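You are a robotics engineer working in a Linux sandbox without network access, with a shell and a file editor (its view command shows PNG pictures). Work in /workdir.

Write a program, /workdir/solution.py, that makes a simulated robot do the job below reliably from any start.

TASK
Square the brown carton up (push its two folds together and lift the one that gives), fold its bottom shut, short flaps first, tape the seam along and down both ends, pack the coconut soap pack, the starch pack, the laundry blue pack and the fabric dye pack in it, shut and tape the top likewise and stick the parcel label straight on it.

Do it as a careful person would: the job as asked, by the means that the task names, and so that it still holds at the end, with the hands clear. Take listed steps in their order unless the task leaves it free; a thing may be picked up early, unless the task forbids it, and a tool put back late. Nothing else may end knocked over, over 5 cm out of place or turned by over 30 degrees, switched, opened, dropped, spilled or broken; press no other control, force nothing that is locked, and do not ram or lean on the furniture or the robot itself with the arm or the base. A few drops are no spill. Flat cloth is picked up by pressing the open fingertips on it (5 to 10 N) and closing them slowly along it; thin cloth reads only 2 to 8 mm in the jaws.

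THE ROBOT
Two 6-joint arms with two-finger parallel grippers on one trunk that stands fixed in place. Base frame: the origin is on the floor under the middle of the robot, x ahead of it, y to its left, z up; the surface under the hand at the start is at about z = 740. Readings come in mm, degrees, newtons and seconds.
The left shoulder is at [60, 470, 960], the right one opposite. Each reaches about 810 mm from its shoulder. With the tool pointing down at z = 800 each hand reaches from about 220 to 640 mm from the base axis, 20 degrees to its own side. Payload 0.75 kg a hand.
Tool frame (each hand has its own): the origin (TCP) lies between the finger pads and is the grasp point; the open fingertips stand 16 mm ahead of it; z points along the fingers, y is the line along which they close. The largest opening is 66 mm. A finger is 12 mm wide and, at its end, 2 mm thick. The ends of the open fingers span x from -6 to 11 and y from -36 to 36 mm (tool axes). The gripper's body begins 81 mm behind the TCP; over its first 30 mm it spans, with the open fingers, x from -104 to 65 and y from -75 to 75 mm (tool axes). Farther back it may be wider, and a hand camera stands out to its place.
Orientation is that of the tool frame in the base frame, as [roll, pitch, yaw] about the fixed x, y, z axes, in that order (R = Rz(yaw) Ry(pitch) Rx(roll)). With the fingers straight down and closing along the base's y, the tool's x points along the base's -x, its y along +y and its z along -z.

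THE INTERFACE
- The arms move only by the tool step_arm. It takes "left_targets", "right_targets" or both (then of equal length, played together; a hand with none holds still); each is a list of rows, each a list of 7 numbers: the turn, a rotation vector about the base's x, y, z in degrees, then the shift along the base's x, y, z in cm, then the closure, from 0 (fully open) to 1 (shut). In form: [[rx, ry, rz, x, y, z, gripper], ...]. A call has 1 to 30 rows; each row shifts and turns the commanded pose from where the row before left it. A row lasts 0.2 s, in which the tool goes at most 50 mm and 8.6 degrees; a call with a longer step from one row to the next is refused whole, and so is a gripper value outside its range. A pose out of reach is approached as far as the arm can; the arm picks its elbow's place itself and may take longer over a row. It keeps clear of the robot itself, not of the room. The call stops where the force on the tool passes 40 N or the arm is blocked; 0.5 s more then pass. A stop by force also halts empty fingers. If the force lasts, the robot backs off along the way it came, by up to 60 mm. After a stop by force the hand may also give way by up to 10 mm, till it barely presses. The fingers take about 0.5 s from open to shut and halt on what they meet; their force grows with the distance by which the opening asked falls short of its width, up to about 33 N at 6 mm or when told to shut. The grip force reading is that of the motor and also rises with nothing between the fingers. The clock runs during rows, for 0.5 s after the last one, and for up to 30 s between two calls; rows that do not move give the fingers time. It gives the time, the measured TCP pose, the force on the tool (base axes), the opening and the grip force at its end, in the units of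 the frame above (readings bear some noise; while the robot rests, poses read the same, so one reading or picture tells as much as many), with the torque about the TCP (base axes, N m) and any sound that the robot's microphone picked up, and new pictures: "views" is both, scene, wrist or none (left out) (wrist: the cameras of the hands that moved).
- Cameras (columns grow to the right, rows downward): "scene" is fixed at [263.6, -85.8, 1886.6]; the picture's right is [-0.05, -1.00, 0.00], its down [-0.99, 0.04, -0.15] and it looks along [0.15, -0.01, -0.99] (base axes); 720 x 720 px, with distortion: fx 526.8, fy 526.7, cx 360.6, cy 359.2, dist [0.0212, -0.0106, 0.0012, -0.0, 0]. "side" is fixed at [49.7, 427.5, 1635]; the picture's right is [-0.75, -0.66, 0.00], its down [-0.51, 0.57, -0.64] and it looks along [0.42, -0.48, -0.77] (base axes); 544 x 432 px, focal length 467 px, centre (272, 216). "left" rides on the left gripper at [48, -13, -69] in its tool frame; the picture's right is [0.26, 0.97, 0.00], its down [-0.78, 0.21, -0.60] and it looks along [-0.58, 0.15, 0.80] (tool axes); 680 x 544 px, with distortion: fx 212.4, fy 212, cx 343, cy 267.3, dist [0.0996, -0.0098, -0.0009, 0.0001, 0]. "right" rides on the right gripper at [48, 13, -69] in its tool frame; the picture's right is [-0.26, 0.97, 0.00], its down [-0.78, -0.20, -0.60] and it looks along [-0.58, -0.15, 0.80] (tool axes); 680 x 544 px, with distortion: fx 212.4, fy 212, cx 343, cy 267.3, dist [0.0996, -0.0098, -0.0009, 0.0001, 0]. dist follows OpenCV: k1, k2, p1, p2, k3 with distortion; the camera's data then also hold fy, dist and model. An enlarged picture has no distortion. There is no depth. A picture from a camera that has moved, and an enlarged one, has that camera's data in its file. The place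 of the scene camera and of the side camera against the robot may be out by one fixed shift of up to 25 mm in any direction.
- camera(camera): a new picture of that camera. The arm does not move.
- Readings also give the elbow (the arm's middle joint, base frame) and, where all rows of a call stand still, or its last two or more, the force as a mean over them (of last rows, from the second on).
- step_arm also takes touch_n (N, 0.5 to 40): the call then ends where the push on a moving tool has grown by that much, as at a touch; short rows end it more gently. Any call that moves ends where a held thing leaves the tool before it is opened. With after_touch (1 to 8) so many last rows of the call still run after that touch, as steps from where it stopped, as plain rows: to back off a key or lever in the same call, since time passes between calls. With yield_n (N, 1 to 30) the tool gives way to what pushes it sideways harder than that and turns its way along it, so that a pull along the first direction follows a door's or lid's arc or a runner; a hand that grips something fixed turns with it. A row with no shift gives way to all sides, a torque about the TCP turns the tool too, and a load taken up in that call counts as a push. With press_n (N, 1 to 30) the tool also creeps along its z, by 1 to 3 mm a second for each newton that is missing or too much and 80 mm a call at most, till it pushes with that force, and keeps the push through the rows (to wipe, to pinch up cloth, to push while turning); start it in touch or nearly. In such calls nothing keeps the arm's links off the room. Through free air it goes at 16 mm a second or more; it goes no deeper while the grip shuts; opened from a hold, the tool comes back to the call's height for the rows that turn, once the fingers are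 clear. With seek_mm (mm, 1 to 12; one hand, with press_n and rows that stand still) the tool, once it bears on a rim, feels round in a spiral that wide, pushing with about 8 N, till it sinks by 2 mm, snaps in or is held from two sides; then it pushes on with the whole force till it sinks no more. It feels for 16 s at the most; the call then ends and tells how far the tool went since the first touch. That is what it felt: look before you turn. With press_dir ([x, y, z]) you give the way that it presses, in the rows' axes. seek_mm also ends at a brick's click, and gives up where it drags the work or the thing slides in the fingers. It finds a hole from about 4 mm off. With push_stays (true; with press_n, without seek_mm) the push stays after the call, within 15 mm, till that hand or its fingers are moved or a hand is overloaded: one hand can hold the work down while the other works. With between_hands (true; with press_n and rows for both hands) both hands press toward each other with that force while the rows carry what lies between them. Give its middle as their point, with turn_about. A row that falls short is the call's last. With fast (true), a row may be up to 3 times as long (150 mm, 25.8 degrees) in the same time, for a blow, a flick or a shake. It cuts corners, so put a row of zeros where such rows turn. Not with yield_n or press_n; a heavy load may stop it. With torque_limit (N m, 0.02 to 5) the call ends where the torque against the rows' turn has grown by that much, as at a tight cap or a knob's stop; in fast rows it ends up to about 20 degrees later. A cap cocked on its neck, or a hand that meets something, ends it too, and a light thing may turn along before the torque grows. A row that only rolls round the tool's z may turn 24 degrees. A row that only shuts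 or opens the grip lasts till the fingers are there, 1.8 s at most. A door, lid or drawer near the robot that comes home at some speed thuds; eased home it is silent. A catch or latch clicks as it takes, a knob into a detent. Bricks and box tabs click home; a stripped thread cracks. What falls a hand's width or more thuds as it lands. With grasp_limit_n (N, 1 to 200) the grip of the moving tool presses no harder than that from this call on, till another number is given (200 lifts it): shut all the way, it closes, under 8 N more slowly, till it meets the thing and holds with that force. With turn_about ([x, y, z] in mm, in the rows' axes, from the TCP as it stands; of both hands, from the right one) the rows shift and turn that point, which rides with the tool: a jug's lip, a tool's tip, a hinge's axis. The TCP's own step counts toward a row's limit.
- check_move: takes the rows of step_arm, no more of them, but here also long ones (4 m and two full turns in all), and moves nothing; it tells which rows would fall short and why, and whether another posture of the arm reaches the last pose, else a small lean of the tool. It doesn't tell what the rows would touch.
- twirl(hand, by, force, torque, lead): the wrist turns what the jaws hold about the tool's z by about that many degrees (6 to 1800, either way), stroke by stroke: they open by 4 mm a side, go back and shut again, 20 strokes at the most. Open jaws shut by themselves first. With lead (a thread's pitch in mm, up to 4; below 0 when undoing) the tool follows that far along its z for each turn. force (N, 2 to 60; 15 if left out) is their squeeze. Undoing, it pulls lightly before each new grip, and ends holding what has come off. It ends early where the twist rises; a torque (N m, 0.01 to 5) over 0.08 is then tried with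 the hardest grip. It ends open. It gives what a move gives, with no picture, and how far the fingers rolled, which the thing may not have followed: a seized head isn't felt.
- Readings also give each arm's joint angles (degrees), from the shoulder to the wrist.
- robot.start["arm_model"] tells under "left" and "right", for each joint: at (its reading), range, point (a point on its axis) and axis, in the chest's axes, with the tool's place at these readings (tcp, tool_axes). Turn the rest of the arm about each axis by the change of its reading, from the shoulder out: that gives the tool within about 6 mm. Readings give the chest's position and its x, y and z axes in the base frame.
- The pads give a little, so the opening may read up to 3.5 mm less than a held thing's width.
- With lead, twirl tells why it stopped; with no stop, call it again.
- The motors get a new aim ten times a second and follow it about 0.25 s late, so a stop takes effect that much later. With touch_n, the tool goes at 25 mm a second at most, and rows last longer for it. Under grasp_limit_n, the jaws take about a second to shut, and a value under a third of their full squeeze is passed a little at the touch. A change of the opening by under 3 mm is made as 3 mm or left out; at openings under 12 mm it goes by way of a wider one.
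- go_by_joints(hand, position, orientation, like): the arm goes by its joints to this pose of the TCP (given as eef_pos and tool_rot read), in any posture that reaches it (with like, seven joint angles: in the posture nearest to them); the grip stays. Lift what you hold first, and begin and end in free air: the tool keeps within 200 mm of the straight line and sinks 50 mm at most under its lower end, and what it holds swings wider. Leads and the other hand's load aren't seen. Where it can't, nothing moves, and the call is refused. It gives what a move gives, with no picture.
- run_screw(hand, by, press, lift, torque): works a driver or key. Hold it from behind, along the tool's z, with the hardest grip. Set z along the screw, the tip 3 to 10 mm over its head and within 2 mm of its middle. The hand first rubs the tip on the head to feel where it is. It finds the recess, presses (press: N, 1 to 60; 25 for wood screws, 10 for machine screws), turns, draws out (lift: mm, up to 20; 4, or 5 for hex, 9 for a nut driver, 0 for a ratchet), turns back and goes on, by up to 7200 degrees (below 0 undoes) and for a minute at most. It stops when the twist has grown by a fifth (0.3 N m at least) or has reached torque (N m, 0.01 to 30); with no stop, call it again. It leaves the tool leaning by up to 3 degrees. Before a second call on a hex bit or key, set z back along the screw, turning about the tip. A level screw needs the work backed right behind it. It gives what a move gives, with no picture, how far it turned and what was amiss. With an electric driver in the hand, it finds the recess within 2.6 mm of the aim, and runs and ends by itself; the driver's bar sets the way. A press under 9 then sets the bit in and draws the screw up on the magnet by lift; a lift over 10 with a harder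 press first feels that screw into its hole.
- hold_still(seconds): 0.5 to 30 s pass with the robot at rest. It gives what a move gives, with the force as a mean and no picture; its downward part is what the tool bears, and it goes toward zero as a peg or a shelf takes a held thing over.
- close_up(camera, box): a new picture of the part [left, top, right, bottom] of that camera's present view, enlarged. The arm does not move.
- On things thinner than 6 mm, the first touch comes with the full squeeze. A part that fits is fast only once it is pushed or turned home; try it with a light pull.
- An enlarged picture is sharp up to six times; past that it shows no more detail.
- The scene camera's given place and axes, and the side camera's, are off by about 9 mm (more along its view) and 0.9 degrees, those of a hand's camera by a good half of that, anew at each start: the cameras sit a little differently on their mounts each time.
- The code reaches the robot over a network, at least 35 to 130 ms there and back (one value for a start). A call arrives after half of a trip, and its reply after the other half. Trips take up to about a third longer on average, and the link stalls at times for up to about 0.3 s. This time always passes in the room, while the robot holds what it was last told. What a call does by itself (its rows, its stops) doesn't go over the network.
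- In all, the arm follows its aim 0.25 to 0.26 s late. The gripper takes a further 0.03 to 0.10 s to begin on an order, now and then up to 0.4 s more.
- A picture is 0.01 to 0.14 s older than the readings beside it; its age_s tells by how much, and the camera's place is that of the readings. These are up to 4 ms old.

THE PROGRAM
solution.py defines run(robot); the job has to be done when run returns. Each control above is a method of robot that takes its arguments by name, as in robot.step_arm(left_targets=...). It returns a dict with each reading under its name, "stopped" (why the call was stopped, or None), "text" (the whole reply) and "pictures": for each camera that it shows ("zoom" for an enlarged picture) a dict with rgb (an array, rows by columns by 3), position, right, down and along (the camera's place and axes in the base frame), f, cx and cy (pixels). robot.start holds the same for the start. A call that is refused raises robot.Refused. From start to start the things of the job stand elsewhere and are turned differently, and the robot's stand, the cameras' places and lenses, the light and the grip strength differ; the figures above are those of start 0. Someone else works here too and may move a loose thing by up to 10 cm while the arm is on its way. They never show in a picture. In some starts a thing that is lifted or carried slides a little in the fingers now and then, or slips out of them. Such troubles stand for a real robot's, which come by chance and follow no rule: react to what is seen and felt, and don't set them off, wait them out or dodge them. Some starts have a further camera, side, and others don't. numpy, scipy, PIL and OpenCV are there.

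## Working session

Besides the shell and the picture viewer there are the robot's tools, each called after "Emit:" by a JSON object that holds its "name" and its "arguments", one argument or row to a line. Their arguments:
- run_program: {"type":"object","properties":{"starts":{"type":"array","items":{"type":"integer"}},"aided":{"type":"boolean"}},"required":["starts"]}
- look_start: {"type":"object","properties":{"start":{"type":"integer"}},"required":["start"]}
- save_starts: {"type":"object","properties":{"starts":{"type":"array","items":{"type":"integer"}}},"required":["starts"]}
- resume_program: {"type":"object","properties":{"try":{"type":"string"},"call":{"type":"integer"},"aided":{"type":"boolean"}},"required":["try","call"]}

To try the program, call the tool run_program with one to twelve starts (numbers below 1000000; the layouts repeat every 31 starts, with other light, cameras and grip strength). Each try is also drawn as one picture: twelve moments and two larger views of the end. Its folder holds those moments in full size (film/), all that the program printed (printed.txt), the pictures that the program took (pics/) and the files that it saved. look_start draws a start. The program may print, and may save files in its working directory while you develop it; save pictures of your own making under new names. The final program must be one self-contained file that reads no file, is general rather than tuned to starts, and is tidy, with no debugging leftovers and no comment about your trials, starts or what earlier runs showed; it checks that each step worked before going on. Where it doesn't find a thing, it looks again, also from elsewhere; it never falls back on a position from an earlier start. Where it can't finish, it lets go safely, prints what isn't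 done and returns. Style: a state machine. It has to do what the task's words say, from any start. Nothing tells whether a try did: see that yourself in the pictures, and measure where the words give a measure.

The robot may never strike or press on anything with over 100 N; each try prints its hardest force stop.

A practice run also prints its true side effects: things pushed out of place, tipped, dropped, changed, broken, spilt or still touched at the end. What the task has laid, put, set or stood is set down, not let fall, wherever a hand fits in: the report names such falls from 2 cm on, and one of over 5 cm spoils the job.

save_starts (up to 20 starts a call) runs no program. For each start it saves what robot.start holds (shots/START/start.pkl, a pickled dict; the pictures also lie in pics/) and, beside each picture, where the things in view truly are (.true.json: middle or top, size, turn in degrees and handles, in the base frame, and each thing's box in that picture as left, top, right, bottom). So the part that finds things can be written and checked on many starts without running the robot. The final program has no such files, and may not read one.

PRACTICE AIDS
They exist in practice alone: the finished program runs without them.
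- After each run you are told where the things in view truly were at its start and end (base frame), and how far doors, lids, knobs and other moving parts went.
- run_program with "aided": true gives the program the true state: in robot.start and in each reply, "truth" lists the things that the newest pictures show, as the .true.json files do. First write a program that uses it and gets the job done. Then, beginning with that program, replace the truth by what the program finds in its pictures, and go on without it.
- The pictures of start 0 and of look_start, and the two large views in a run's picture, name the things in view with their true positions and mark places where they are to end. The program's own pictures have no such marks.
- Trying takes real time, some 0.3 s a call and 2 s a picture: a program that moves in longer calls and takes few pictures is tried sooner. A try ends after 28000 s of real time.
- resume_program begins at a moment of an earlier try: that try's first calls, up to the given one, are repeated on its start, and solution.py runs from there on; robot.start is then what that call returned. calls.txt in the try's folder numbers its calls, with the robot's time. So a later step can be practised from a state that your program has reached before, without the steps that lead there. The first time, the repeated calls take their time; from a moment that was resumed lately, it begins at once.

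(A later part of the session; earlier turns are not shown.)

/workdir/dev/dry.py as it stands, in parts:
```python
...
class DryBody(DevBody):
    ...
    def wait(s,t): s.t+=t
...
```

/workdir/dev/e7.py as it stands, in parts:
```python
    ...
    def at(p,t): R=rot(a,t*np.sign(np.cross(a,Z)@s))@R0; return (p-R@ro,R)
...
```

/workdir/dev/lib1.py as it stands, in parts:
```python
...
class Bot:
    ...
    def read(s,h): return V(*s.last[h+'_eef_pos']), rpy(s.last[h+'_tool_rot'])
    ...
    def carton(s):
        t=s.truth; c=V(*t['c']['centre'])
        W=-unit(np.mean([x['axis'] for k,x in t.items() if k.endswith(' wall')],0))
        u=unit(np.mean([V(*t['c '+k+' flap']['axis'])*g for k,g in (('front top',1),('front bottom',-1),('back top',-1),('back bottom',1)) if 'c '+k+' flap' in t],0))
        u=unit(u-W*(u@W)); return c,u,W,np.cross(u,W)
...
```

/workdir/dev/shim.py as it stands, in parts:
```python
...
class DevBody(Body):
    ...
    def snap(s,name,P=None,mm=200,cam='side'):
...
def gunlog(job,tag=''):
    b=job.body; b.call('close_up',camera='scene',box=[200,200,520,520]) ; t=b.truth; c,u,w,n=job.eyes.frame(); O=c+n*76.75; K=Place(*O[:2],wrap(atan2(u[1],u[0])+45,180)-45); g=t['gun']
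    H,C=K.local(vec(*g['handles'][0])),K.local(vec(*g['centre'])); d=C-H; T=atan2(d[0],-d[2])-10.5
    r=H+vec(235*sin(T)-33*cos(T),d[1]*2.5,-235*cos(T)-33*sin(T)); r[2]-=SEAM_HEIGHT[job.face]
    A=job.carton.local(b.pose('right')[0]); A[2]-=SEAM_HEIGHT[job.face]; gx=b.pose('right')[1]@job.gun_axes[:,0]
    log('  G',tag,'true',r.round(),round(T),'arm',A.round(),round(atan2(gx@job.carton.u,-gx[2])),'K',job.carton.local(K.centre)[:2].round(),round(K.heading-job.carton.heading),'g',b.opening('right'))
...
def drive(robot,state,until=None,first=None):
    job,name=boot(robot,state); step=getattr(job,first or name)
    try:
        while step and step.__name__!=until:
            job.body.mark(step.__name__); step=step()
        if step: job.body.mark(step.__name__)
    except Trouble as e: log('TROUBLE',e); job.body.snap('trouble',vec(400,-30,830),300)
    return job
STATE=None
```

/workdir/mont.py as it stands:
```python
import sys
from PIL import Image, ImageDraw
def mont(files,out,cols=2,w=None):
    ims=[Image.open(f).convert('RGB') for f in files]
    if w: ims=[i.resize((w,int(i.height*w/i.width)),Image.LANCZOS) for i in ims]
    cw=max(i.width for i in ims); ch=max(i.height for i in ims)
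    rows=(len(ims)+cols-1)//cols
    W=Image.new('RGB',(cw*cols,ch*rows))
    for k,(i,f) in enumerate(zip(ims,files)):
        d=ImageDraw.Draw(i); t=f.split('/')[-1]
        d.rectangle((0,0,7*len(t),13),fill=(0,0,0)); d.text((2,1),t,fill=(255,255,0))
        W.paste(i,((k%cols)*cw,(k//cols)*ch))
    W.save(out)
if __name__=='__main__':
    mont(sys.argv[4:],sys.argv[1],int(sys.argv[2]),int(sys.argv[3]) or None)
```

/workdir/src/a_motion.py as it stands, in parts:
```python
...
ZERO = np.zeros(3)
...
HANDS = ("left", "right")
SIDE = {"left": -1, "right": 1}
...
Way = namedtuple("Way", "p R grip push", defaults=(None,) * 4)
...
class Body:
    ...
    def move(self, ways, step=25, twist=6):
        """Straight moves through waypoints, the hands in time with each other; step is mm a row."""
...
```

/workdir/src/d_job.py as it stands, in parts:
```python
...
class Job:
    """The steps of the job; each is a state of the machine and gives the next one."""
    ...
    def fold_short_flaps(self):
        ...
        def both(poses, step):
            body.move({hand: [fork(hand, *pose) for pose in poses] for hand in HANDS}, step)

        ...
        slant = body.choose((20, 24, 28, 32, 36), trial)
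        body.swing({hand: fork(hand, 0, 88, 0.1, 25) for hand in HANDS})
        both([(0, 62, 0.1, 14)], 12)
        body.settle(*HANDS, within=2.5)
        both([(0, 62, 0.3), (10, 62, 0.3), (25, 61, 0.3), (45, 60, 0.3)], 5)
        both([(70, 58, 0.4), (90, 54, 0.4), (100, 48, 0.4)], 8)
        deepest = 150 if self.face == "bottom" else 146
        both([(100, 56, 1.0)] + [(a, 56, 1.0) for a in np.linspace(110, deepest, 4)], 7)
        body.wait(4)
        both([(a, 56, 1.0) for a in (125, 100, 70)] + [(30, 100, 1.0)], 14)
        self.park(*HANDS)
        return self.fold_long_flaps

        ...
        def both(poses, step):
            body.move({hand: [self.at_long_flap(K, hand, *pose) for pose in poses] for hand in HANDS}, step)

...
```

```bash
cd /workdir; cat dev/shim.py; cat dev/x1.py; cat mk.py; cat show.sh
```

```text
# ================= dev shim
import pickle, re, time, base64
from PIL import Image
np.set_printoptions(precision=1,suppress=True,linewidth=160)
DRY=False
def log(*a):
    s=re.sub(r'\[ ','[',re.sub(r'  +',' ',' '.join(str(x) for x in a)))
    if DRY: DRYLOG.append(s); return
    with open('log.txt','a') as f: print(s,file=f)
CAL={0:{'left':([0.74,-0.12,-0.33,-0.81,0.89,1.56],[4.85,4.07,-0.92]),'right':([-0.92,0.23,-0.4,1.79,-1.38,-0.37],[-8.46,1.43,0.32])},
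 4:{'left':([1.45,0.98,-1.46,-4.44,-2.69,1.37],[-14.58,1.23,-0.88]),'right':([-0.33,0.38,-0.41,0.21,2.49,-1.48],[4.45,1.76,0.08])},
 15:{'left':([-0.13,0.07,-0.28,1.43,2.52,0.66],[9.3,6.28,2.04]),'right':([0.65,0.07,-0.07,-2.56,0.3,2.55],[-1,3.64,-1.36])}}
SCN={0:263.6,4:-89.0,15:97.6}
def dproj(c,P):
    P=np.atleast_2d(P)-c['position']; d=P@c['along']; return np.stack([c['cx']+c['f']*(P@c['right'])/d,c['cy']+c['f']*(P@c['down'])/d],1)
import io
GL=globals()
class Pk(pickle.Pickler):
    def persistent_id(s,o): return o.__name__ if isinstance(o,type) and GL.get(o.__name__) is o and o.__module__==GL['__name__'] else None
class Upk(pickle.Unpickler):
    def persistent_load(s,n): return GL[n]
def dumps(o): f=io.BytesIO(); Pk(f).dump(o); return f.getvalue()
class DevBody(Body):
    n=0; truth={}; job=None; quiet=False
    def __getstate__(s): return {k:v for k,v in s.__dict__.items() if k not in('robot','reading','states')}
    def call(s,control,**a):
        r=Body.call(s,control,**a); s.n+=1; s.take(r)
        odd={k:v for k,v in r.items() if not k.startswith(('left_','right_','chest','stops so')) and 'allow a turn' not in k and k not in('t','text','pictures','truth') and v}
        if odd: log('  NOTE',str(odd)[:200])
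        return r
    def take(s,r):
        if r.get('truth'): s.truth={t['name'].replace('brown carton','c').replace('blue tape ',''):t for t in r['truth']}
    def mark(s,name):
        if DRY: return
        if not hasattr(s,'states'): s.states={}
        s.states[s.n]=(name,dumps(s.job)); pickle.dump(s.states,open('states.pkl','wb')); log(f'== {name} @{s.n} t{s.reading["t"]:.0f}')
    def play(s,paths):
        try: Body.play(s,paths)
        finally:
            if not DRY and not s.quiet and len(next(iter(paths.values())))>1: log(f"#{s.n}",*[f"{h[0]} p{s.pose(h)[0].round().astype(int)} e{s.miss(h).round().astype(int)} F{vec(*s.reading[h+'_contact_force']).round().astype(int)} g{s.opening(h):.0f}" for h in paths if np.linalg.norm(s.miss(h))>0 ])
    def grip(s,h,c,**k):
        t=s.reading['t']; w=Body.grip(s,h,c,**k); log(f"#{s.n} grip {h[0]} {c:.2f} -> {w} F{s.reading[h+'_gripper_force']} {s.reading['t']-t:.1f}s"); return w
    def swing(s,*a,**k):
        was=s.quiet; s.quiet=True
        try: Body.swing(s,*a,**k)
        finally: s.quiet=was
    def snap(s,name,P=None,mm=200,cam='side'):
        if DRY: return
        if P is None: r=s.call('camera',camera=cam); p=r['pictures'][cam]
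        else:
            if cam not in s.cams: cam='scene'
            c=s.cams[cam]; half=c['f']*mm/np.linalg.norm(P-c['position']); u,v=dproj(c,P)[0]; H,W=c['shape'][:2]; hv=half*H/W
            u=np.clip(u,half,W-half); v=np.clip(v,hv,H-hv)
            r=s.call('close_up',camera=cam,box=[int(x) for x in (u-half,v-hv,u+half,v+hv)]); p=r['pictures']['zoom']
        if name: Image.fromarray(p['rgb']).save(f'p{s.n:03d}_{name}.png')
        s.tell()
    def tell(s):
        t=s.truth
        log('  T',' '.join(f"{k[2:].replace(' bottom','B').replace(' top','T').replace(' flap','').replace(' wall','W').replace('left','l').replace('right','r').replace('front','f').replace('back','b')}{v['now']:.0f}" for k,v in sorted(t.items()) if 'now' in v and abs(v['now'])>4),*[([int(x) for x in t[n]['centre']],t[n].get('yaw'),t[n].get('tilt')) for n in ('c',) if n in t])
class TruthEyes:
    def __init__(s,body): s.body=body
    def see(s,name): s.body.snap(name,vec(420,-60,800),330,cam='scene'); return s.body.truth
    def frame(s):
        t=s.body.truth; c=vec(*t['c']['centre'])
        W=-unit(np.mean([x['axis'] for k,x in t.items() if k.endswith(' wall')],0))
        u=unit(np.mean([vec(*t['c '+k+' flap']['axis'])*g for k,g in (('front top',1),('front bottom',-1),('back top',-1),('back bottom',1)) if 'c '+k+' flap' in t],0))
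        u=unit(u-W*(u@W)); return c,u,W,np.cross(u,W)
    def skew(s):
        t=s.body.truth; return np.mean([t[k]['now'] if 'left' in k or 'right' in k else 180-t[k]['now'] for k in t if k.endswith(' wall')])
    def flat_carton(s):
        t=s.see('flat'); s.gun=t['gun']; return Place(*t['c']['centre'][:2],t['c']['yaw'])
    def free_from(s): return s.gun['centre'][1]+64
    def lying_tube(s):
        t=s.see('tube')
        if s.skew()<70: raise Trouble('not square')
        return Place(*t['c']['centre'][:2],t['c']['yaw']),s.skew()
    def standing_carton(s,face,short,long):
        t=s.see('standing')
        if face=='top': h=wrap(t['c']['yaw']+45,180)-45; K=Place(*t['c']['centre'][:2],t['c']['yaw']); return Place(*K.at(0,-76.75)[:2],h)
        c,u,w,n=s.frame(); O=c+n*76.75+u*75*cos(s.skew())
        return Place(*O[:2],wrap(atan2(u[1],u[0])+45,180)-45)
    def packing_place(s,S): return Place(390,max(S.centre[1],-30) if s.body.start else -55,-38)
    def pack(s,name):
        t=s.see(None)[name]; P=Place(*t['centre'][:2],t['yaw']); P.top=t['foot_top_z'][1]-TABLE; P.toward=unit((P.centre-SHOULDER['left'])*[1,1,0]); return P
    def lying_gun(s):
        t=s.see('gun')['gun']; return Place(*t['handles'][0][:2],t['yaw'])
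    def gun_in_hand(s,job,fix=True):
        b=s.body; t=s.see(None)['gun']; a=b.arms['right']; p,R=b.pose('right'); p=p-R@a.point
        H=R.T@(vec(*t['handles'][0])-p); d=R.T@(vec(*t['centre'])-vec(*t['handles'][0])); G=job.gun_axes
        tw=atan2(d[0],d[2]); G=pitch(tw-atan2(G[0,0],G[2,0]))@G; pt=H+G@GUN_ROLLER; log('  inhand',round(90-abs(tw),1),'side',round(atan2(d[1],np.hypot(d[0],d[2]))+10.5,1),'grip',G.T@-H,'pt',pt,'was',a.point)
        if fix: job.gun_axes=G; a.point=pt
def gunlog(job,tag=''):
    b=job.body; b.call('close_up',camera='scene',box=[200,200,520,520]) ; t=b.truth; c,u,w,n=job.eyes.frame(); O=c+n*76.75; K=Place(*O[:2],wrap(atan2(u[1],u[0])+45,180)-45); g=t['gun']
    H,C=K.local(vec(*g['handles'][0])),K.local(vec(*g['centre'])); d=C-H; T=atan2(d[0],-d[2])-10.5
    r=H+vec(235*sin(T)-33*cos(T),d[1]*2.5,-235*cos(T)-33*sin(T)); r[2]-=SEAM_HEIGHT[job.face]
    A=job.carton.local(b.pose('right')[0]); A[2]-=SEAM_HEIGHT[job.face]; gx=b.pose('right')[1]@job.gun_axes[:,0]
    log('  G',tag,'true',r.round(),round(T),'arm',A.round(),round(atan2(gx@job.carton.u,-gx[2])),'K',job.carton.local(K.centre)[:2].round(),round(K.heading-job.carton.heading),'g',b.opening('right'))
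def boot(robot,state):
    if state:
        name,job=state[0],Upk(io.BytesIO(state[1])).load(); b=job.body; b.robot=robot; b.reading=robot.start; return job,name
    b=DevBody(robot); b.take(robot.start); P=robot.start['pictures']; b.start=min(SCN,key=lambda k:abs(SCN[k]-P['scene']['position'][0]))
    b.cams={k:dict({a:v for a,v in P[k].items() if a!='rgb'},shape=P[k]['rgb'].shape) for k in ('scene','side') if k in P}
    job=b.job=DevJob(b,TruthEyes(b))
    for h,a in b.arms.items():
        a.offset,a.shift=map(np.array,CAL[b.start][h]); b.take_over(h,vec(350,-450*SIDE[h],1080),leaning(Y))
    return job,'square'
def drive(robot,state,until=None,first=None):
    job,name=boot(robot,state); step=getattr(job,first or name)
    try:
        while step and step.__name__!=until:
            job.body.mark(step.__name__); step=step()
        if step: job.body.mark(step.__name__)
    except Trouble as e: log('TROUBLE',e); job.body.snap('trouble',vec(400,-30,830),300)
    return job
STATE=None
class DevJob(Job): pass
def run(robot): drive(robot,STATE)
"""mk.py exp.py [run call]: builds solution.py from src + shim + experiment (+ saved state for a resume)"""
import sys,pickle,base64,glob
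def build(exp): return ''.join(open(f).read() for f in sorted(glob.glob('src/*.py'))+['dev/shim.py'])+open(exp).read()
if __name__=='__main__':
    src=build(sys.argv[1])
    if len(sys.argv)>2:
        st=pickle.load(open(glob.glob(f'runs/{sys.argv[2]}*/states.pkl')[0],'rb'))[int(sys.argv[3])]
        src+=f"STATE=pickle.loads(base64.b64decode({base64.b64encode(pickle.dumps(st))!r}))\n"
    open('solution.py','w').write(src)
# show.sh start [cols] [width] : log and montage of the latest run of that start
R=$(ls -d /workdir/runs/*_start$1 | sort | tail -1); date +%T; echo $R; cat $R/log.txt; tail -3 $R/printed.txt | cut -c1-300; python3 /workdir/mont.py /workdir/v/s$1.png ${2:-4} ${3:-400} $R/p[0-9]*.png
```

```bash
cd /workdir; cat dev/x2.py; cat runs/053_start15/log.txt; cat dev/dry.py; ls runs | tail -20
```

```text
class DevJob(Job):
    def go(s):
        b=s.body; w=b.wait; b.quiet=True
        def fl(tag):
            b.snap(None,vec(400,-30,850),200,'scene') if 0 else b.call('close_up',camera='scene',box=[200,200,520,520]); log(tag,[(k[2:8],v['now']) for k,v in sorted(b.truth.items()) if 'top flap' in k],[b.reading[h+'_contact_force'] for h in HANDS])
        def wait(t):
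            fl('in'); b.move({h:Way(push=(-Z+s.K.u*SIDE[h])*11) for h in HANDS}); w(2); fl('pushed'); w(20); fl('held'); b.move({h:Way(push=ZERO) for h in HANDS})
        s.K=s.eyes.standing_carton('top',0,0); b.wait=wait; s.fold_short_flaps(); del b.wait; fl('rest'); b.mark('go2'); return s.go2
    def go2(s):
        b=s.body; K=s.eyes.standing_carton('top',0,0); b.quiet=True
        def fl(tag):
            b.call('close_up',camera='scene',box=[200,200,520,520]); log(tag,[(k[2:8],v['now']) for k,v in sorted(b.truth.items()) if 'top flap' in k],[b.reading[h+'_contact_force'] for h in HANDS],b.truth['c']['yaw'])
        def both(poses,step): b.move({h:[s.at_long_flap(K,h,*p) for p in poses] for h in HANDS},step)
        b.swing({h:s.at_long_flap(K,h,0,110,72,0,20) for h in HANDS}); both([(0,36,68,0,20)],14); both([(-35,56,16,0,20),(-20,56,14,2,14),(0,56,12,2,5)],7); fl('0')
        for p in ((10,56,8,3),(16,56,7,5),(22,56,7,7),(26,56,6,9),(30,56,5,10)):
            both([p],4); fl(p); b.wait(4); fl('  4s')
def run(robot): drive(robot,STATE,first='go')
== go @193 t398
 T bT-41 fT-36 ([350, -109, 792], 148.0, 90)
 T bT-41 fT-36 ([350, -109, 792], 148.0, 90)
in [('back t', -41.0), ('left t', 136.1), ('right ', 136.6)] [[-4.3, 13.0, 3.0], [1.0, 2.9, 8.0]]
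pushed [('back t', -40.9), ('left t', 136.6), ('right ', 143.7)] [[4.2, 5.0, 12.6], [-2.6, 12.5, 18.7]]
held [('back t', -40.9), ('left t', 136.7), ('right ', 143.9)] [[6.0, -1.4, 12.9], [-7.0, 9.2, 18.0]]
rest [('back t', -40.9), ('front ', -36.4), ('left t', 82.8)] [[9.1, -2.3, 3.2], [9.8, 3.8, 3.9]]
== go2 @211 t444
== go2 @211 t444
 T bT-41 fT-36 lT83 lW90 ([348, -108, 792], 148.0, 90)
0 [('back t', 5.3), ('front ', -1.4), ('left t', 82.7), ('right ', 87.3)] [[-6.8, 13.9, 0.6], [-12.0, -11.2, 0.2]] 148.0
(10, 56, 8, 3) [('back t', 17.3), ('front ', 9.9), ('left t', 82.7), ('right ', 87.3)] [[-3.6, 11.2, 0.8], [-12.3, -10.9, 0.5]] 148.0
 4s [('back t', 17.9), ('front ', 10.3), ('left t', 82.7), ('right ', 87.3)] [[-3.4, 7.9, 1.3], [-8.8, -8.2, 1.3]] 148.0
(16, 56, 7, 5) [('back t', 23.0), ('front ', 15.0), ('left t', 82.8), ('right ', 87.3)] [[-3.8, 14.5, 1.7], [-13.3, -11.2, -0.7]] 148.0
 4s [('back t', 23.7), ('front ', 15.3), ('left t', 83.1), ('right ', 87.3)] [[0.0, 6.4, 2.3], [-9.6, -8.2, 0.5]] 148.0
(22, 56, 7, 7) [('back t', 25.1), ('front ', 22.4), ('left t', 83.3), ('right ', 87.2)] [[-0.2, 7.2, 3.6], [-13.5, -11.4, -0.1]] 150.0
 4s [('back t', 26.9), ('front ', 22.8), ('left t', 83.8), ('right ', 87.2)] [[1.1, 3.8, 4.2], [-10.6, -9.7, -0.4]] 150.0
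(26, 56, 6, 9) [('back t', 28.9), ('front ', 26.8), ('left t', 84.1), ('right ', 87.2)] [[0.9, 8.8, 3.7], [-14.6, -12.6, 0.3]] 150.0
 4s [('back t', 31.1), ('front ', 27.2), ('left t', 84.6), ('right ', 87.2)] [[1.6, 7.8, 3.6], [-11.2, -9.6, 0.5]] 150.0
(30, 56, 5, 10) [('back t', 35.9), ('front ', 31.5), ('left t', 85.3), ('right ', 87.2)] [[1.3, 8.3, 4.9], [-15.6, -11.9, 2.5]] 151.0
 4s [('back t', 36.7), ('front ', 31.9), ('left t', 85.4), ('right ', 87.2)] [[1.5, 7.2, 4.7], [-12.1, -9.7, 2.9]] 151.0
"""dry run of all motions for all layouts: reach, joint margins, arm-arm clearance, hand-carton clearance"""
import sys; sys.path.insert(0,'.')
import mk
exec(mk.build(sys.argv[1])); DRY=True; DRYLOG=[]
def segd(a,b,c,d):
    t=np.linspace(0,1,9)[:,None]; P=a+(b-a)*t; Q=c+(d-c)*t; return np.linalg.norm(P[:,None]-Q[None],axis=2).min()
def caps(b,h,q):
    a=b.arms[h]; e,w,R,_=links(h,q); p=w+R[:,2]*HAND; T=lambda *v:p+R@vec(*v)
    C=[(T(0,0,10),T(0,0,-40),10),(T(0,-25,-70),T(0,25,-70),22),(T(0,-58,-100),T(0,58,-100),19),(T(0,0,-110),w,35),(T(-88,0,-115),T(-50,0,-130),22),(T(50,0,-80),T(50,0,-85),17),(w,e,30)]
    if a.weight>4:
        G=R@b.job.gun_axes; g=lambda *v:p+G@(vec(*v)-GUN_GRIP); C+=[(g(-50,0,0),g(65,0,0),20),(g(137,27,0),g(137,27,0),58),(g(235,-33,-15),g(235,-33,15),13)]
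    return C
def pts(b,h):
    a=b.arms[h]; p,R=forward(h,a.aim); o=(1-a.grip)*33; P=[]
    if b.held and h=='left': o=b.held[1]/2
    for s in (0,.25,.5,.75): P+=[(x,y*(o+2+37*s),16-97*s) for x in (-6-24*s,11+24*s) for y in (1,-1)]
    P+=[(x,y,z) for x in (-25,0,25) for y in (-75,-40,0,40,75) for z in (-81,-111)]+[(x,y,z) for x,z in ((65,-69),(65,-94),(-101,-96),(-75,-108),(-104,-130),(-90,-150)) for y in (-25,0,25)]+[(x,y,z) for x in (-35,35) for y in (-35,35) for z in (-140,-170,-200)]
    P=p+np.array(P)@R.T
    if a.weight>4:
        G=R@b.job.gun_axes; P=np.r_[P,[p+G@(vec(x+r*cos(k),y+r*sin(k),z)-GUN_GRIP) for x,y,r in ((137,27,53),(235,-33,12),(-55,0,11)) for k in range(0,360,45) for z in (-27,27)]]
    if b.held and h=='left':
        (l,w,t),B=b.held[0],b.held[2]; P=np.r_[P,[p+R[:,2]*16+R@B@vec(x*l/2,y*w/2,z) for x in (-1,0,1) for y in (-1,1) for z in (PACK_BITE,PACK_BITE-t)]]
    return P
def panels(face,short,long):
    top=SEAM_HEIGHT[face]; L=[]
    for s in (1,-1):
        L+=[(vec(s*111.7,-77,0),Y*154,Z*(top-7)),(vec(-112,s*76.7,0),X*224,Z*(top-3.5)),(vec(s*111.7,-73,top-7),Y*146,76*vec(-s*sin(short),0,cos(short))),(vec(-108,s*76.7,top-3.5),X*216,76*vec(0,-s*sin(long),cos(long)))]
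    return L
def clear(P,K,pan):
    Q=np.stack([(P-K.centre)@K.u,(P-K.centre)@K.n,P[:,2]-TABLE],1); m=999
    for o,a,b in pan:
        d=Q-o; m=min(m,np.linalg.norm(d-np.clip(d@a/(a@a),0,1)[:,None]*a-np.clip(d@b/(b@b),0,1)[:,None]*b,axis=1).min()-1.7)
    return m
class DryBody(DevBody):
    held=None; pan=None; swinging=False
    def joints(s,h): return s.arms[h].aim
    def wait(s,t): s.t+=t
    def opening(s,h): return 0
    def grip(s,h,c,**k):
        s.arms[h].grip=c; s.t+=1
        if s.cur=='pack':
            size=PACKS[s.name][0]; R=s.aim(h)[1]; y=unit(R[:,1]); u=unit(np.cross(y,Z)); s.held=(size,size[1],R.T@np.stack([u,y,np.cross(u,y)],1)) if c==1 else None; return size[1]
        return {'stand_up':3,'fetch_gun':22}.get(s.cur,50)
    def swing(s,*a,**k):
        s.swinging=True; Body.swing(s,*a,**k); s.swinging=False
    def play(s,paths):
        N=len(next(iter(paths.values()))); s.t+=N*.2+.7; s.sounds=['rip','snap']; st=s.stat.setdefault(s.cur+s.job.face[0].upper(),dict(reach=0,marg=999,q5=99,gap=999,low=999,box=999))
        for i in range(N):
            for h,P in paths.items():
                a=s.arms[h]; a.aim,a.grip,a.push=P[i]; q=a.aim
                st['reach']=max(st['reach'],np.linalg.norm(links(h,q)[1]-SHOULDER[h])); st['marg']=min(st['marg'],(q-LOWEST).min(),(HIGHEST-q).min()); st['q5']=min(st['q5'],q[4])
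                if s.pan and (s.swinging or s.cur in('pack','fetch_gun','return_gun')):
                    c=clear(pts(s,h),s.K,s.pan)
                    if c<st['box']: st['box']=c; s.where[s.cur]=(h,s.K.local(s.aim(h)[0]).round(),getattr(s,'name',''))
            if i%3==0 or i==N-1:
                A,B=[caps(s,h,s.arms[h].aim) for h in HANDS]
                if len(paths)>1 or 'tape' in s.cur: st['gap']=min(st['gap'],min(segd(a,b,c,d)-r-r2 for a,b,r in A for c,d,r2 in B))
                st['low']=min(st['low'],*[p[2]-r-(TABLE if p[0]-r>175 else 834) for a,b,r in A[2:7]+B[2:7] for p in (a,b)])
    def mark(s,n): s.cur=n
class DryEyes:
    def __init__(s,b,L): s.b=b; s.L=L; s.top=None
    def flat_carton(s): return Place(*s.L['c'])
    def lying_tube(s): K=s.flat_carton(); return Place(*K.at(np.interp(K.centre[1],[-70,130],[55,130])-5)[:2],K.heading),83
    def standing_carton(s,face,short,long):
        S=s.top if face=='top' else s.b.job.station; S=Place(*S.centre[:2],S.heading+(TURN if long>40 else 0)); s.b.K=S; s.b.pan=panels(face,short,long) if s.b.cur not in('turn_over','fold_long_flaps','fold_short_flaps','spread_flaps') else None; return S
    def packing_place(s,S): s.top=Place(390,max(S.centre[1],-30) if s.L is not LAY[0] else -55,-38); return s.top
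    def lying_gun(s): g=s.L['gun']; return Place(*Place(*g).at(-93.7,-17.3)[:2],g[2])
    def gun_in_hand(s,j,fix=True):
        j.gun_axes=pitch(-TWIST)@j.gun_axes; s.b.arms['right'].point=j.gun_axes@(GUN_ROLLER-GUN_GRIP)
    def pack(s,name):
        s.b.name=name; g=s.L['packs'][name.split()[-2]]; P=Place(*g); P.top=4+PACKS[name][0][2]; P.toward=unit((P.centre-SHOULDER['left'])*[1,1,0]); return P
    def __getattr__(s,k): return lambda *a,**kw: DRYHOOK[k](s,*a,**kw)
DRYHOOK={}; TURN=4; TWIST=5
LAY=pickle.load(open('dev/layouts.pkl','rb')); USE=range(31)
if len(sys.argv)>2: exec(sys.argv[2])
ALL={}
for i in USE:
    L=LAY[i]; b=DryBody.__new__(DryBody); b.arms={h:Arm(h) for h in HANDS}; b.t=0; b.stat={}; b.where={}; b.sounds=[]; job=b.job=DevJob(b,DryEyes(b,L))
    for h,a in b.arms.items(): a.aim=a.solve(vec(350,-450*SIDE[h],1080),leaning(Y))
    step=job.square
    try:
        while step: b.mark(step.__name__); b.cur=step.__name__; step=step()
    except Trouble as e: print(i,b.cur,job.face,getattr(b,'name',''),e)
    for k,v in b.stat.items():
        A=ALL.setdefault(k,{})
        for n,x in v.items():
            if n not in A or (x>A[n][0] if n=='reach' else x<A[n][0]): A[n]=(x,i,b.where.get(k[:-1]))
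print('t',b.t)
for k,v in ALL.items(): print(k,*[f'{n} {x:.0f}({i})' for n,(x,i,w) in v.items() if x<999],v['box'][2] if v['box'][0]<15 else '')
035_start4
036_start0
037_start0
038_start0
039_start0
040_start0
041_start0
041_start15
042_start15
043_start15
044_start15
045_start15
046_start15
047_start15
048_start15
049_start15
050_start15
051_start15
052_start15
053_start15
```

```bash
cd /workdir; cat dev/cal1.py dev/cal4.py; ls shots/0 shots/0/pics; cat shots/0/pics/*scene.true.json | head -c 5000
```

```text
import sys,pickle; sys.path.insert(0,'dev')
from rect import *
from scipy.optimize import least_squares
from scipy.ndimage import map_coordinates, gaussian_filter
np.set_printoptions(precision=2,suppress=True,linewidth=170)
# flat carton edges (u,w,z) rel. to front wall centre; direction such that card lies on the left seen from above
def flat_edges():
    zl=lambda u:7+ (u+110)/150*5.5
    E=[]
    for s in (1,-1):
        L=[((256,125.5,12.5),(43,125.5,12.5)),((37,122,12.5),(-106,122,7.2)),((-106,122,7.2),(-106,50,7.2)),((256,52,12.5),(256,125.5,12.5)),((43,122,12.5),(43,54,12.5)),((37,52,12.5),(37,120,12.5))]
        for a,b in L:
            a=V(*a)*[1,s,1]; b=V(*b)*[1,s,1]; E.append((a,b) if s>0 else (b,a))
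    E+=[(V(-110,45,5),V(-110,-45,5)),(V(260,-48,11),V(260,48,11))]
    return E
def feat(rgb):
    o=cv2.GaussianBlur(rgb.astype('f4'),(0,0),.7); return np.clip((o[...,0]-o[...,2])/120,0,1)*1.0, o.sum(2)/3
def moved(c,x):
    R=Rot.from_rotvec(x[3:],degrees=True).as_matrix(); d=dict(c); d['position']=c['position']+x[:3]
    for k in ('right','down','along'): d[k]=R@c[k]
    return d
def fit(c,O,B,show=None):
    F,G=feat(c['rgb']); P=[];T=[]
    for a,b in flat_edges():
        n=int(np.linalg.norm(b-a)/6)
        for f in (np.arange(n)+.5)/n: P.append(O+B@(a+(b-a)*f)); T.append(B@unit(b-a))
    P=np.array(P);T=np.array(T); x=np.zeros(6); H,W=F.shape
    for rng in (35,25,12,6,3,3):
        d=moved(c,x); uv=project(d,P); t=project(d,P+T)-uv; t/=np.linalg.norm(t,axis=1)[:,None]; n=np.c_[-t[:,1],t[:,0]]
        ok=((P-d['position'])@d['along']>50)&(uv[:,0]>3)&(uv[:,0]<W-3)&(uv[:,1]>3)&(uv[:,1]<H-3)
        s=np.arange(-rng-3,rng+3.01,.25); Q=uv[:,None]+s[None,:,None]*n[:,None]
        f=map_coordinates(F,[Q[...,1],Q[...,0]],order=1,mode='nearest'); g=map_coordinates(G,[Q[...,1],Q[...,0]],order=1,mode='nearest')
        gr=f[:,:-8]-f[:,8:]; sm=s[4:-4]; gr=gr*(np.abs(sm)<=rng); k=gr.argmax(1); i=np.arange(len(k))
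        ok&=(gr[i,k]>.1)&(g[i,np.minimum(k+14,len(s)-1)]>42)
        tgt=uv+sm[k][:,None]*n
        res=lambda x:np.r_[((project(moved(c,x),P[ok])-tgt[ok])*n[ok]).sum(1),x[:3]/(15 if rng<10 else 3),x[3:]/5]
        r=least_squares(res,x,loss='cauchy',f_scale=max(.5,rng/8)); x=r.x
    e=res(x)[:-6]; cov=np.linalg.inv(r.jac.T@r.jac)
    if show:
        im=cv2.resize(c['rgb'],None,fx=1,fy=1).copy()
        for q in project(c,P): cv2.circle(im,tuple(int(v) for v in np.clip(q,-9,999)),1,(255,0,0),-1)
        for q,o in zip(project(moved(c,x),P),ok): cv2.circle(im,tuple(int(v) for v in np.clip(q+.5,-9,999)),1,(0,255,0) if o else (0,0,255),-1)
        Image.fromarray(im).save(show)
    return x,(np.abs(e)<1).sum(),ok.sum(),np.median(np.abs(e)),cov,(P[ok][np.abs(e)<1.5],tgt[ok][np.abs(e)<1.5],n[ok][np.abs(e)<1.5])
if __name__=='__main__':
  out={}
  for run in ('008_start0','008_start4','008_start15'):
    for h in SH:
        out[run,h]=[]
        for k in range(16):
            c,l,t=load(f'runs/{run}/{h}{k:02d}'); O=V(*t['c']['centre']); O[2]=740; B=Rz(t['c']['yaw'])
            x,n,m,e,cov,obs=fit(c,O,B,f'v/f{h}{k:02d}.png' if run=='008_start0' else None); p=V(*l[h+'_eef_pos']); R=rpy(l[h+'_tool_rot'])
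            dR=Rot.from_rotvec(x[3:],degrees=True).as_matrix(); dp=c['position']+x[:3]+dR@(p-c['position'])-p
            q=np.array(l[h+'_joint angles'])[[0,1,3,4,5,6]]; del c['rgb']; out[run,h].append((c,p,R,q,x,n,m,e,cov,obs))
            if run=='008_start4': print(h[0],k,q.round().astype(int),'dp',dp.round(1),'rot(tool)',(R.T@x[3:]).round(1),n,m,'%.2f'%e,'sd',np.sqrt(np.diag(cov))[[2,3]].round(1))
  pickle.dump(out,open('v/cal.pkl','wb'))
import sys,pickle; sys.path.insert(0,'dev')
from cal1 import *
def grav(h,q):
    s=SG[h]; B=Rz(s*q[0]); F=B@Ry(q[1]+q[2]); R=fk(h,q)[1]
    return np.sin(np.radians(q[1]+A1)),np.sin(np.radians(q[1]+q[2])),R[:,2]@B[:,0],s*np.cross(R[:,2],-Z)@F[:,2],np.cross(R[:,2],-Z)@(F@Rz(s*q[3]))[:,1]
out=pickle.load(open('v/cal.pkl','rb'))
def rv(x): return Rot.from_rotvec(x,degrees=True).as_matrix()
for (run,h),L in out.items():
    Q=[ik(h,p,R,q) for c,p,R,q,*_ in L]; G=[grav(h,q) for q in Q]
    t=load(f'runs/{run}/zoom')[2]['c']; O=V(*t['centre']); O[2]=752; B=Rz(t['yaw']); O=O+B[:,0]*75
    D=pickle.load(open(f'runs/{run}/D.pkl','rb')); k0=1 if h=='left' else 18
    S=[np.sign(D[k0+k][h][2]-D[k0+k-1][h][2]) for k in range(16)]
    def errs(x):
        E=[]
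        for (c,p,R,q,y,n,m,e,cov,obs),q,g,s in zip(L,Q,G,S):
            dq=x[:6]+V(0,x[12]*g[0]+x[13]*g[1]+x[14]*g[2],x[15]*g[1]+x[16]*g[2],x[17]*g[3],x[18]*g[4],0)+x[28:34]*q/90+x[34:40]*s
            p2,R2=fk(h,q+dq); Rb=rv(x[22:25]); p2=SH[h]+x[19:22]+Rb@(p2-SH[h]); R2=Rb@R2
            pc=p2+R2@(R.T@(c['position']-p)+x[6:9]); dR=R2@rv(x[9:12])@R.T
            d=moved(c,np.r_[pc-c['position'],Rot.from_matrix(dR).as_rotvec(degrees=True)])
            P,tg,nn=[a[::3] for a in obs]; P=O+(((P-O)@B)*[1+x[25]/100,1+x[26]/100,1])@B.T
            E.append(((project(d,P)-tg)*nn).sum(1)+x[27])
        return np.concatenate(E)
    r12=list(range(12))+[19,20,21]
    for nm,idx in (('noscale',r12),('shift',r12+[25,26,27]),('base',r12+[25,26,27,22,23]),('flex',r12+[25,26,27,*range(12,19)]),('gain',r12+[25,26,27,*range(28,34)]),('bl',r12+[25,26,27,*range(34,40)])):
        idx=list(idx); sd=np.r_[[3]*6,[4]*3,[.6]*3,[2]*7,[25]*3,[2]*3,[10]*3,[2]*12][idx]
        def full(z): x=np.zeros(40); x[idx]=z; return x
        r=least_squares(lambda z:np.r_[errs(full(z)),z/sd],np.zeros(len(idx)),loss='soft_l1')
        E=errs(full(r.x)); print(run[4:],h[0],nm,'rms %.2f'%E.std(),r.x[12:].round(2))
        if nm in('shift',): print('      off',r.x[:6],'cam',r.x[6:12])
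shots/0:
pics
start.pkl

shots/0/pics:
000_left.json
000_left.png
000_left.true.json
000_right.json
000_right.png
000_right.true.json
000_scene.json
000_scene.png
000_scene.true.json
000_side.json
000_side.png
000_side.true.json
{"time_s": 0.0, "things": [{"name": "brown carton", "centre": [407.0, -59.0, 742.0], "size": [220.0, 101.0, 4.0], "yaw": -99.0, "tilt": 0, "foot_top_z": [740.0, 743.0]}, {"name": "coconut soap pack", "centre": [347.0, 238.0, 762.0], "size": [95.0, 52.0, 36.0], "yaw": 37.0, "tilt": 0, "foot_top_z": [744.0, 780.0], "box": [173, 390, 224, 433]}, {"name": "brown carton inside", "top": [363.0, -53.0, 818.0], "size": [208.0, 138.0], "yaw": -99.0}, {"name": "starch pack", "centre": [400.0, 168.0, 761.0], "size": [90.0, 50.0, 34.0], "yaw": 37.0, "tilt": 0, "foot_top_z": [744.0, 778.0], "box": [213, 357, 257, 405]}, {"name": "laundry blue pack", "centre": [449.0, 315.0, 759.0], "size": [70.0, 46.0, 30.0], "yaw": 37.0, "tilt": 0, "foot_top_z": [744.0, 774.0], "box": [164, 342, 182, 377]}, {"name": "fabric dye pack", "centre": [502.0, 245.0, 758.0], "size": [80.0, 48.0, 28.0], "yaw": 37.0, "tilt": 0, "foot_top_z": [744.0, 772.0], "box": [176, 313, 219, 357]}, {"name": "parcel label", "centre": [483.0, -575.0, 815.0], "size": [76.0, 114.0, 0.0], "yaw": -115.0, "tilt": 0, "foot_top_z": [814.0, 816.0], "box": [561, 295, 614, 359]}, {"name": "goods tray", "centre": [425.0, 241.0, 745.0], "size": [190.0, 265.0, 10.0], "yaw": -53.0, "tilt": 0, "foot_top_z": [740.0, 750.0], "box": [135, 300, 271, 447]}, {"name": "brown carton back bottom flap", "centre": [296.0, -194.0, 751.0], "handles": [[261.0, -225.0, 751.0]], "moves": "turns", "axis": [-0.15, -0.99, 0.0], "pivot": [334.0, -200.0, 751.0], "now": 0.0, "shut_open": [90.0, 0.0], "box": [353, 402, 413, 444]}, {"name":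 "brown carton back wall", "centre": [384.0, -208.0, 751.0], "moves": "turns", "axis": [-0.99, 0.15, 0.0], "pivot": [367.0, -316.0, 749.0], "now": 178.0, "shut_open": [90.0, 0.0], "box": [358, 354, 462, 412]}, {"name": "brown carton front bottom flap", "centre": [319.0, -46.0, 742.0], "handles": [[295.0, -6.0, 742.0]], "moves": "turns", "axis": [0.15, 0.99, 0.0], "pivot": [357.0, -52.0, 742.0], "now": 0.0, "shut_open": [90.0, 0.0], "box": [283, 422, 354, 437]}, {"name": "brown carton left bottom flap", "centre": [328.0, -12.0, 748.0], "handles": [[295.0, -31.0, 749.0]], "moves": "turns", "axis": [-0.15, -0.99, 0.03], "pivot": [366.0, -18.0, 748.0], "now": 0.0, "shut_open": [90.0, 0.0], "box": [282, 391, 351, 434]}, {"name": "brown carton left wall", "centre": [412.0, -25.0, 748.0], "moves": "turns", "axis": [-0.99, 0.15, 0.0], "pivot": [401.0, -99.0, 749.0], "now": 2.0, "shut_open": [90.0, 0.0], "box": [286, 348, 361, 396]}, {"name": "brown carton back top flap", "centre": [472.0, -221.0, 751.0], "handles": [[501.0, -226.0, 751.0]], "moves": "turns", "axis": [0.15, 0.99, 0.0], "pivot": [434.0, -215.0, 751.0], "now": 0.0, "shut_open": [90.0, 0.0], "box": [362, 321, 464, 366]}, {"name": "brown carton front top flap", "centre": [495.0, -73.0, 742.0], "handles": [[524.0, -77.0, 742.0]], "moves": "turns", "axis": [-0.15, -0.99, 0.0], "pivot": [457.0, -67.0, 742.0], "now": 0.0, "shut_open": [90.0, 0.0], "box": [299, 313, 366, 354]}, {"name": "brown carton left top flap", "centre": [496.0, -38.0, 748.0], "handles": [[526.0, -42.0, 748.0]], "moves": "turns", "axis": [0.15, 0.99, -0.03], "pivot": [458.0, -32.0, 748.0], "now": 0.0, "shut_open": [90.0, 0.0], "box": [294, 314, 363, 355]}]}
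```

```bash
cd /workdir; python3 - <<'E'
s=open('src/d_job.py').read()
s=s.replace("""        body.wait(4)
        both([(a, 56, 1.0) for a in (125, 100, 70)] + [(30, 100, 1.0)], 14)
""","""        body.move({hand: Way(push=(K.u * SIDE[hand] - Z) * 11) for hand in HANDS})
        body.wait(20)
        body.move({hand: Way(push=ZERO) for hand in HANDS})
        both([(a, 56, 1.0) for a in (125, 100, 70)] + [(30, 100, 1.0)], 14)
""")
open('src/d_job.py','w').write(s)
E
cat > dev/x2.py <<'E'
class DevJob(Job):
    def go2(s): pass
    def go(s): pass
    def tape_seam(s):
        gunlog(s,'start'); r=Job.tape_seam(s); gunlog(s,'end'); return r
    def return_gun(s):
        s.body.snap('cut',s.carton.at(0,0,90),170); s.body.snap('cut2',s.carton.at(0,0,90),170,'scene'); return Job.return_gun(s)
def run(robot): drive(robot,STATE,first='fold_long_flaps',until='fetch_label')
E
python3 mk.py dev/x2.py 053_start15 211; cat dev/e7.py | head -70
```

```text
def square(b):
    c=b.M['T0']['c']; C=V(*c['centre']); C[2]=740; u=Rz(c['yaw'])@X; w=np.cross(Z,u)
    P=lambda a,z,s=0: C+u*a+Z*z+w*s
    look=lambda n: b.look(n,P(30,60),cam='scene')
    tl=lambda a: frame(-Z*cos(a)+u*sin(a),-u)
    RL=tl(28); RR=tl(-28)
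    b.goj(left=tip(P(-118,100),RL,1.0),right=tip(P(272,100),RR,1.0))
    b.go(left=tip(P(-118,15),RL),right=tip(P(272,15),RR),v=15)
    b.go(left=tip(P(-118,-1),RL),right=tip(P(272,3),RR),v=5); b.settle('right')
    b.go(right=tip(P(240,3),RR),v=5); look('b')
    arc=lambda a: tip(P(112+150*cos(a)-np.interp(a,[0,20,45,70],[24,24,12,8]),max(3,150*sin(a)-10)),RR)
    b.go(right=[arc(a) for a in (10,20,30)],v=8); look('s30')
    b.go(right=[arc(a) for a in (40,50,60,70)],v=10); look('s70')
    b.go(right=tip(P(230,150),RR),v=10); look('t0')
    b.go(left=tip(P(-170,100),RL),right=tip(P(230,220),RR),v=15); look('t1')
    b.go(left=tip(P(-170,230),RL))
    RD=frame(-Z,w)
    for amax in (100,115):
        a0=b.truth['c left wall']['now']; C=V(*b.truth['c']['centre']); C[2]=740
        top=lambda a,d: tip(P(40+150*cos(a),150*sin(a)+4+d),RD,0.)
        b.goj(right=top(a0,40)); b.go(right=top(a0,-3),v=8)
        b.go(right=[top(a,-3) for a in np.linspace(a0,amax,8)],v=8); look('o%d'%amax)
        b.go(right=[top(a,-3) for a in np.linspace(amax,amax-12,3)]+[top(amax-12,50)],v=8); b.wait(1); look('r%d'%amax)
    b.wait(10); look('r')
def gun(b):
    H,yaw=GUN[b.M['start']]; gx=Rz(yaw)@X; gy=np.cross(Z,gx); R=frame(-Z,gy); G=V(*H)+gx*45
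    b.goj(right=(G+Z*100,R,0.)); b.go(right=(G-Z*2,R),v=15); b.settle('right')
    b.go(right=[(None,None,1.)]*4); b.look('g0',G+gx*50,also=['gun'])
    b.go(right=(G+Z*60,R),v=10); b.look('g1',G+gx*50,also=['gun']); b.pic('right','w1')
    b.go(right=(G+Z*200,R),v=20)
    b.wait(3); b.look('g2',G+gx*50+Z*200,also=['gun'])
    a=unit([1,1,0]); s=np.cross(Z,a); R0=frame(a,-s); ro=V(-183.5,-38,0)
    def at(p,t): R=rot(a,t*np.sign(np.cross(a,Z)@s))@R0; return (p-R@ro,R)
    S=V(560,-230,752)
    b.goj(right=(V(420,-380,1100),frame(a*cos(45)-Z*sin(45),-s)))
    b.goj(right=at(S+Z*120,0)); b.look('g3',S+Z*200,also=['gun']); b.pic('right','w3')
    b.go(right=at(S+Z*10,0),v=15); b.go(right=at(S-Z*4,0),v=4); b.look('g4',S+Z*50,150,also=['gun'])
    for d in (30,60,100,140): b.go(right=at(S-Z*4+s*d,0),v=8); b.look('h%03d'%d,S+s*70+Z*50,150,also=['gun'])
    b.pic('right','w4')
    b.go(right=at(S+Z*40+s*160,0),v=8); b.look('up',S+s*70+Z*50,150,also=['gun'])
def label(b):
    t=b.M['T0']['parcel label']; L=V(*t['centre']); d=np.cross(Z,Rz(t['yaw'])@X); l=np.cross(Z,d)
    b.goj(right=(L-d*50+Z*80,frame(-Z,l),0.)); b.pic('right','l0')
    b.goj(right=(L-d*55+l*80+Z*30,frame(-Z*cos(20)-l*sin(20),d),0.)); b.pic('right','l1')
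    b.go(right=(L-d*55+l*80+Z*130,None))
    a=unit(d*cos(35)-Z*sin(35)); R=frame(a,Z)
    E=L-d*57
    try:
        b.goj(right=(E-a*40+Z*20,R,0.6)); b.pic('right','l2')
        b.go(right=(E-a*30,R,0.6),v=8); b.settle('right'); b.pic('right','l3')
        b.go(right=(E-a*4,R,0.6),v=8); b.settle('right'); b.pic('right','l4')
        b.go(right=[(None,None,1.)]*4); b.pic('right','l5'); b.look('l5s',L,150,also=['parcel label'])
        b.go(right=(E-a*4-d*20+Z*40,R),v=8); b.pic('right','l6'); b.look('l6s',L,150,also=['parcel label'])
        b.go(right=(E-a*4-d*20+Z*140,R),v=8); b.pic('right','l7'); b.look('l7s',L+Z*80,150,also=['parcel label'])
    except Exception as e: log('ERR',repr(e))
def run(robot):
    b=Bot(robot,STATE)
    {0:gun,4:square,15:label}[b.M['start']](b)
```

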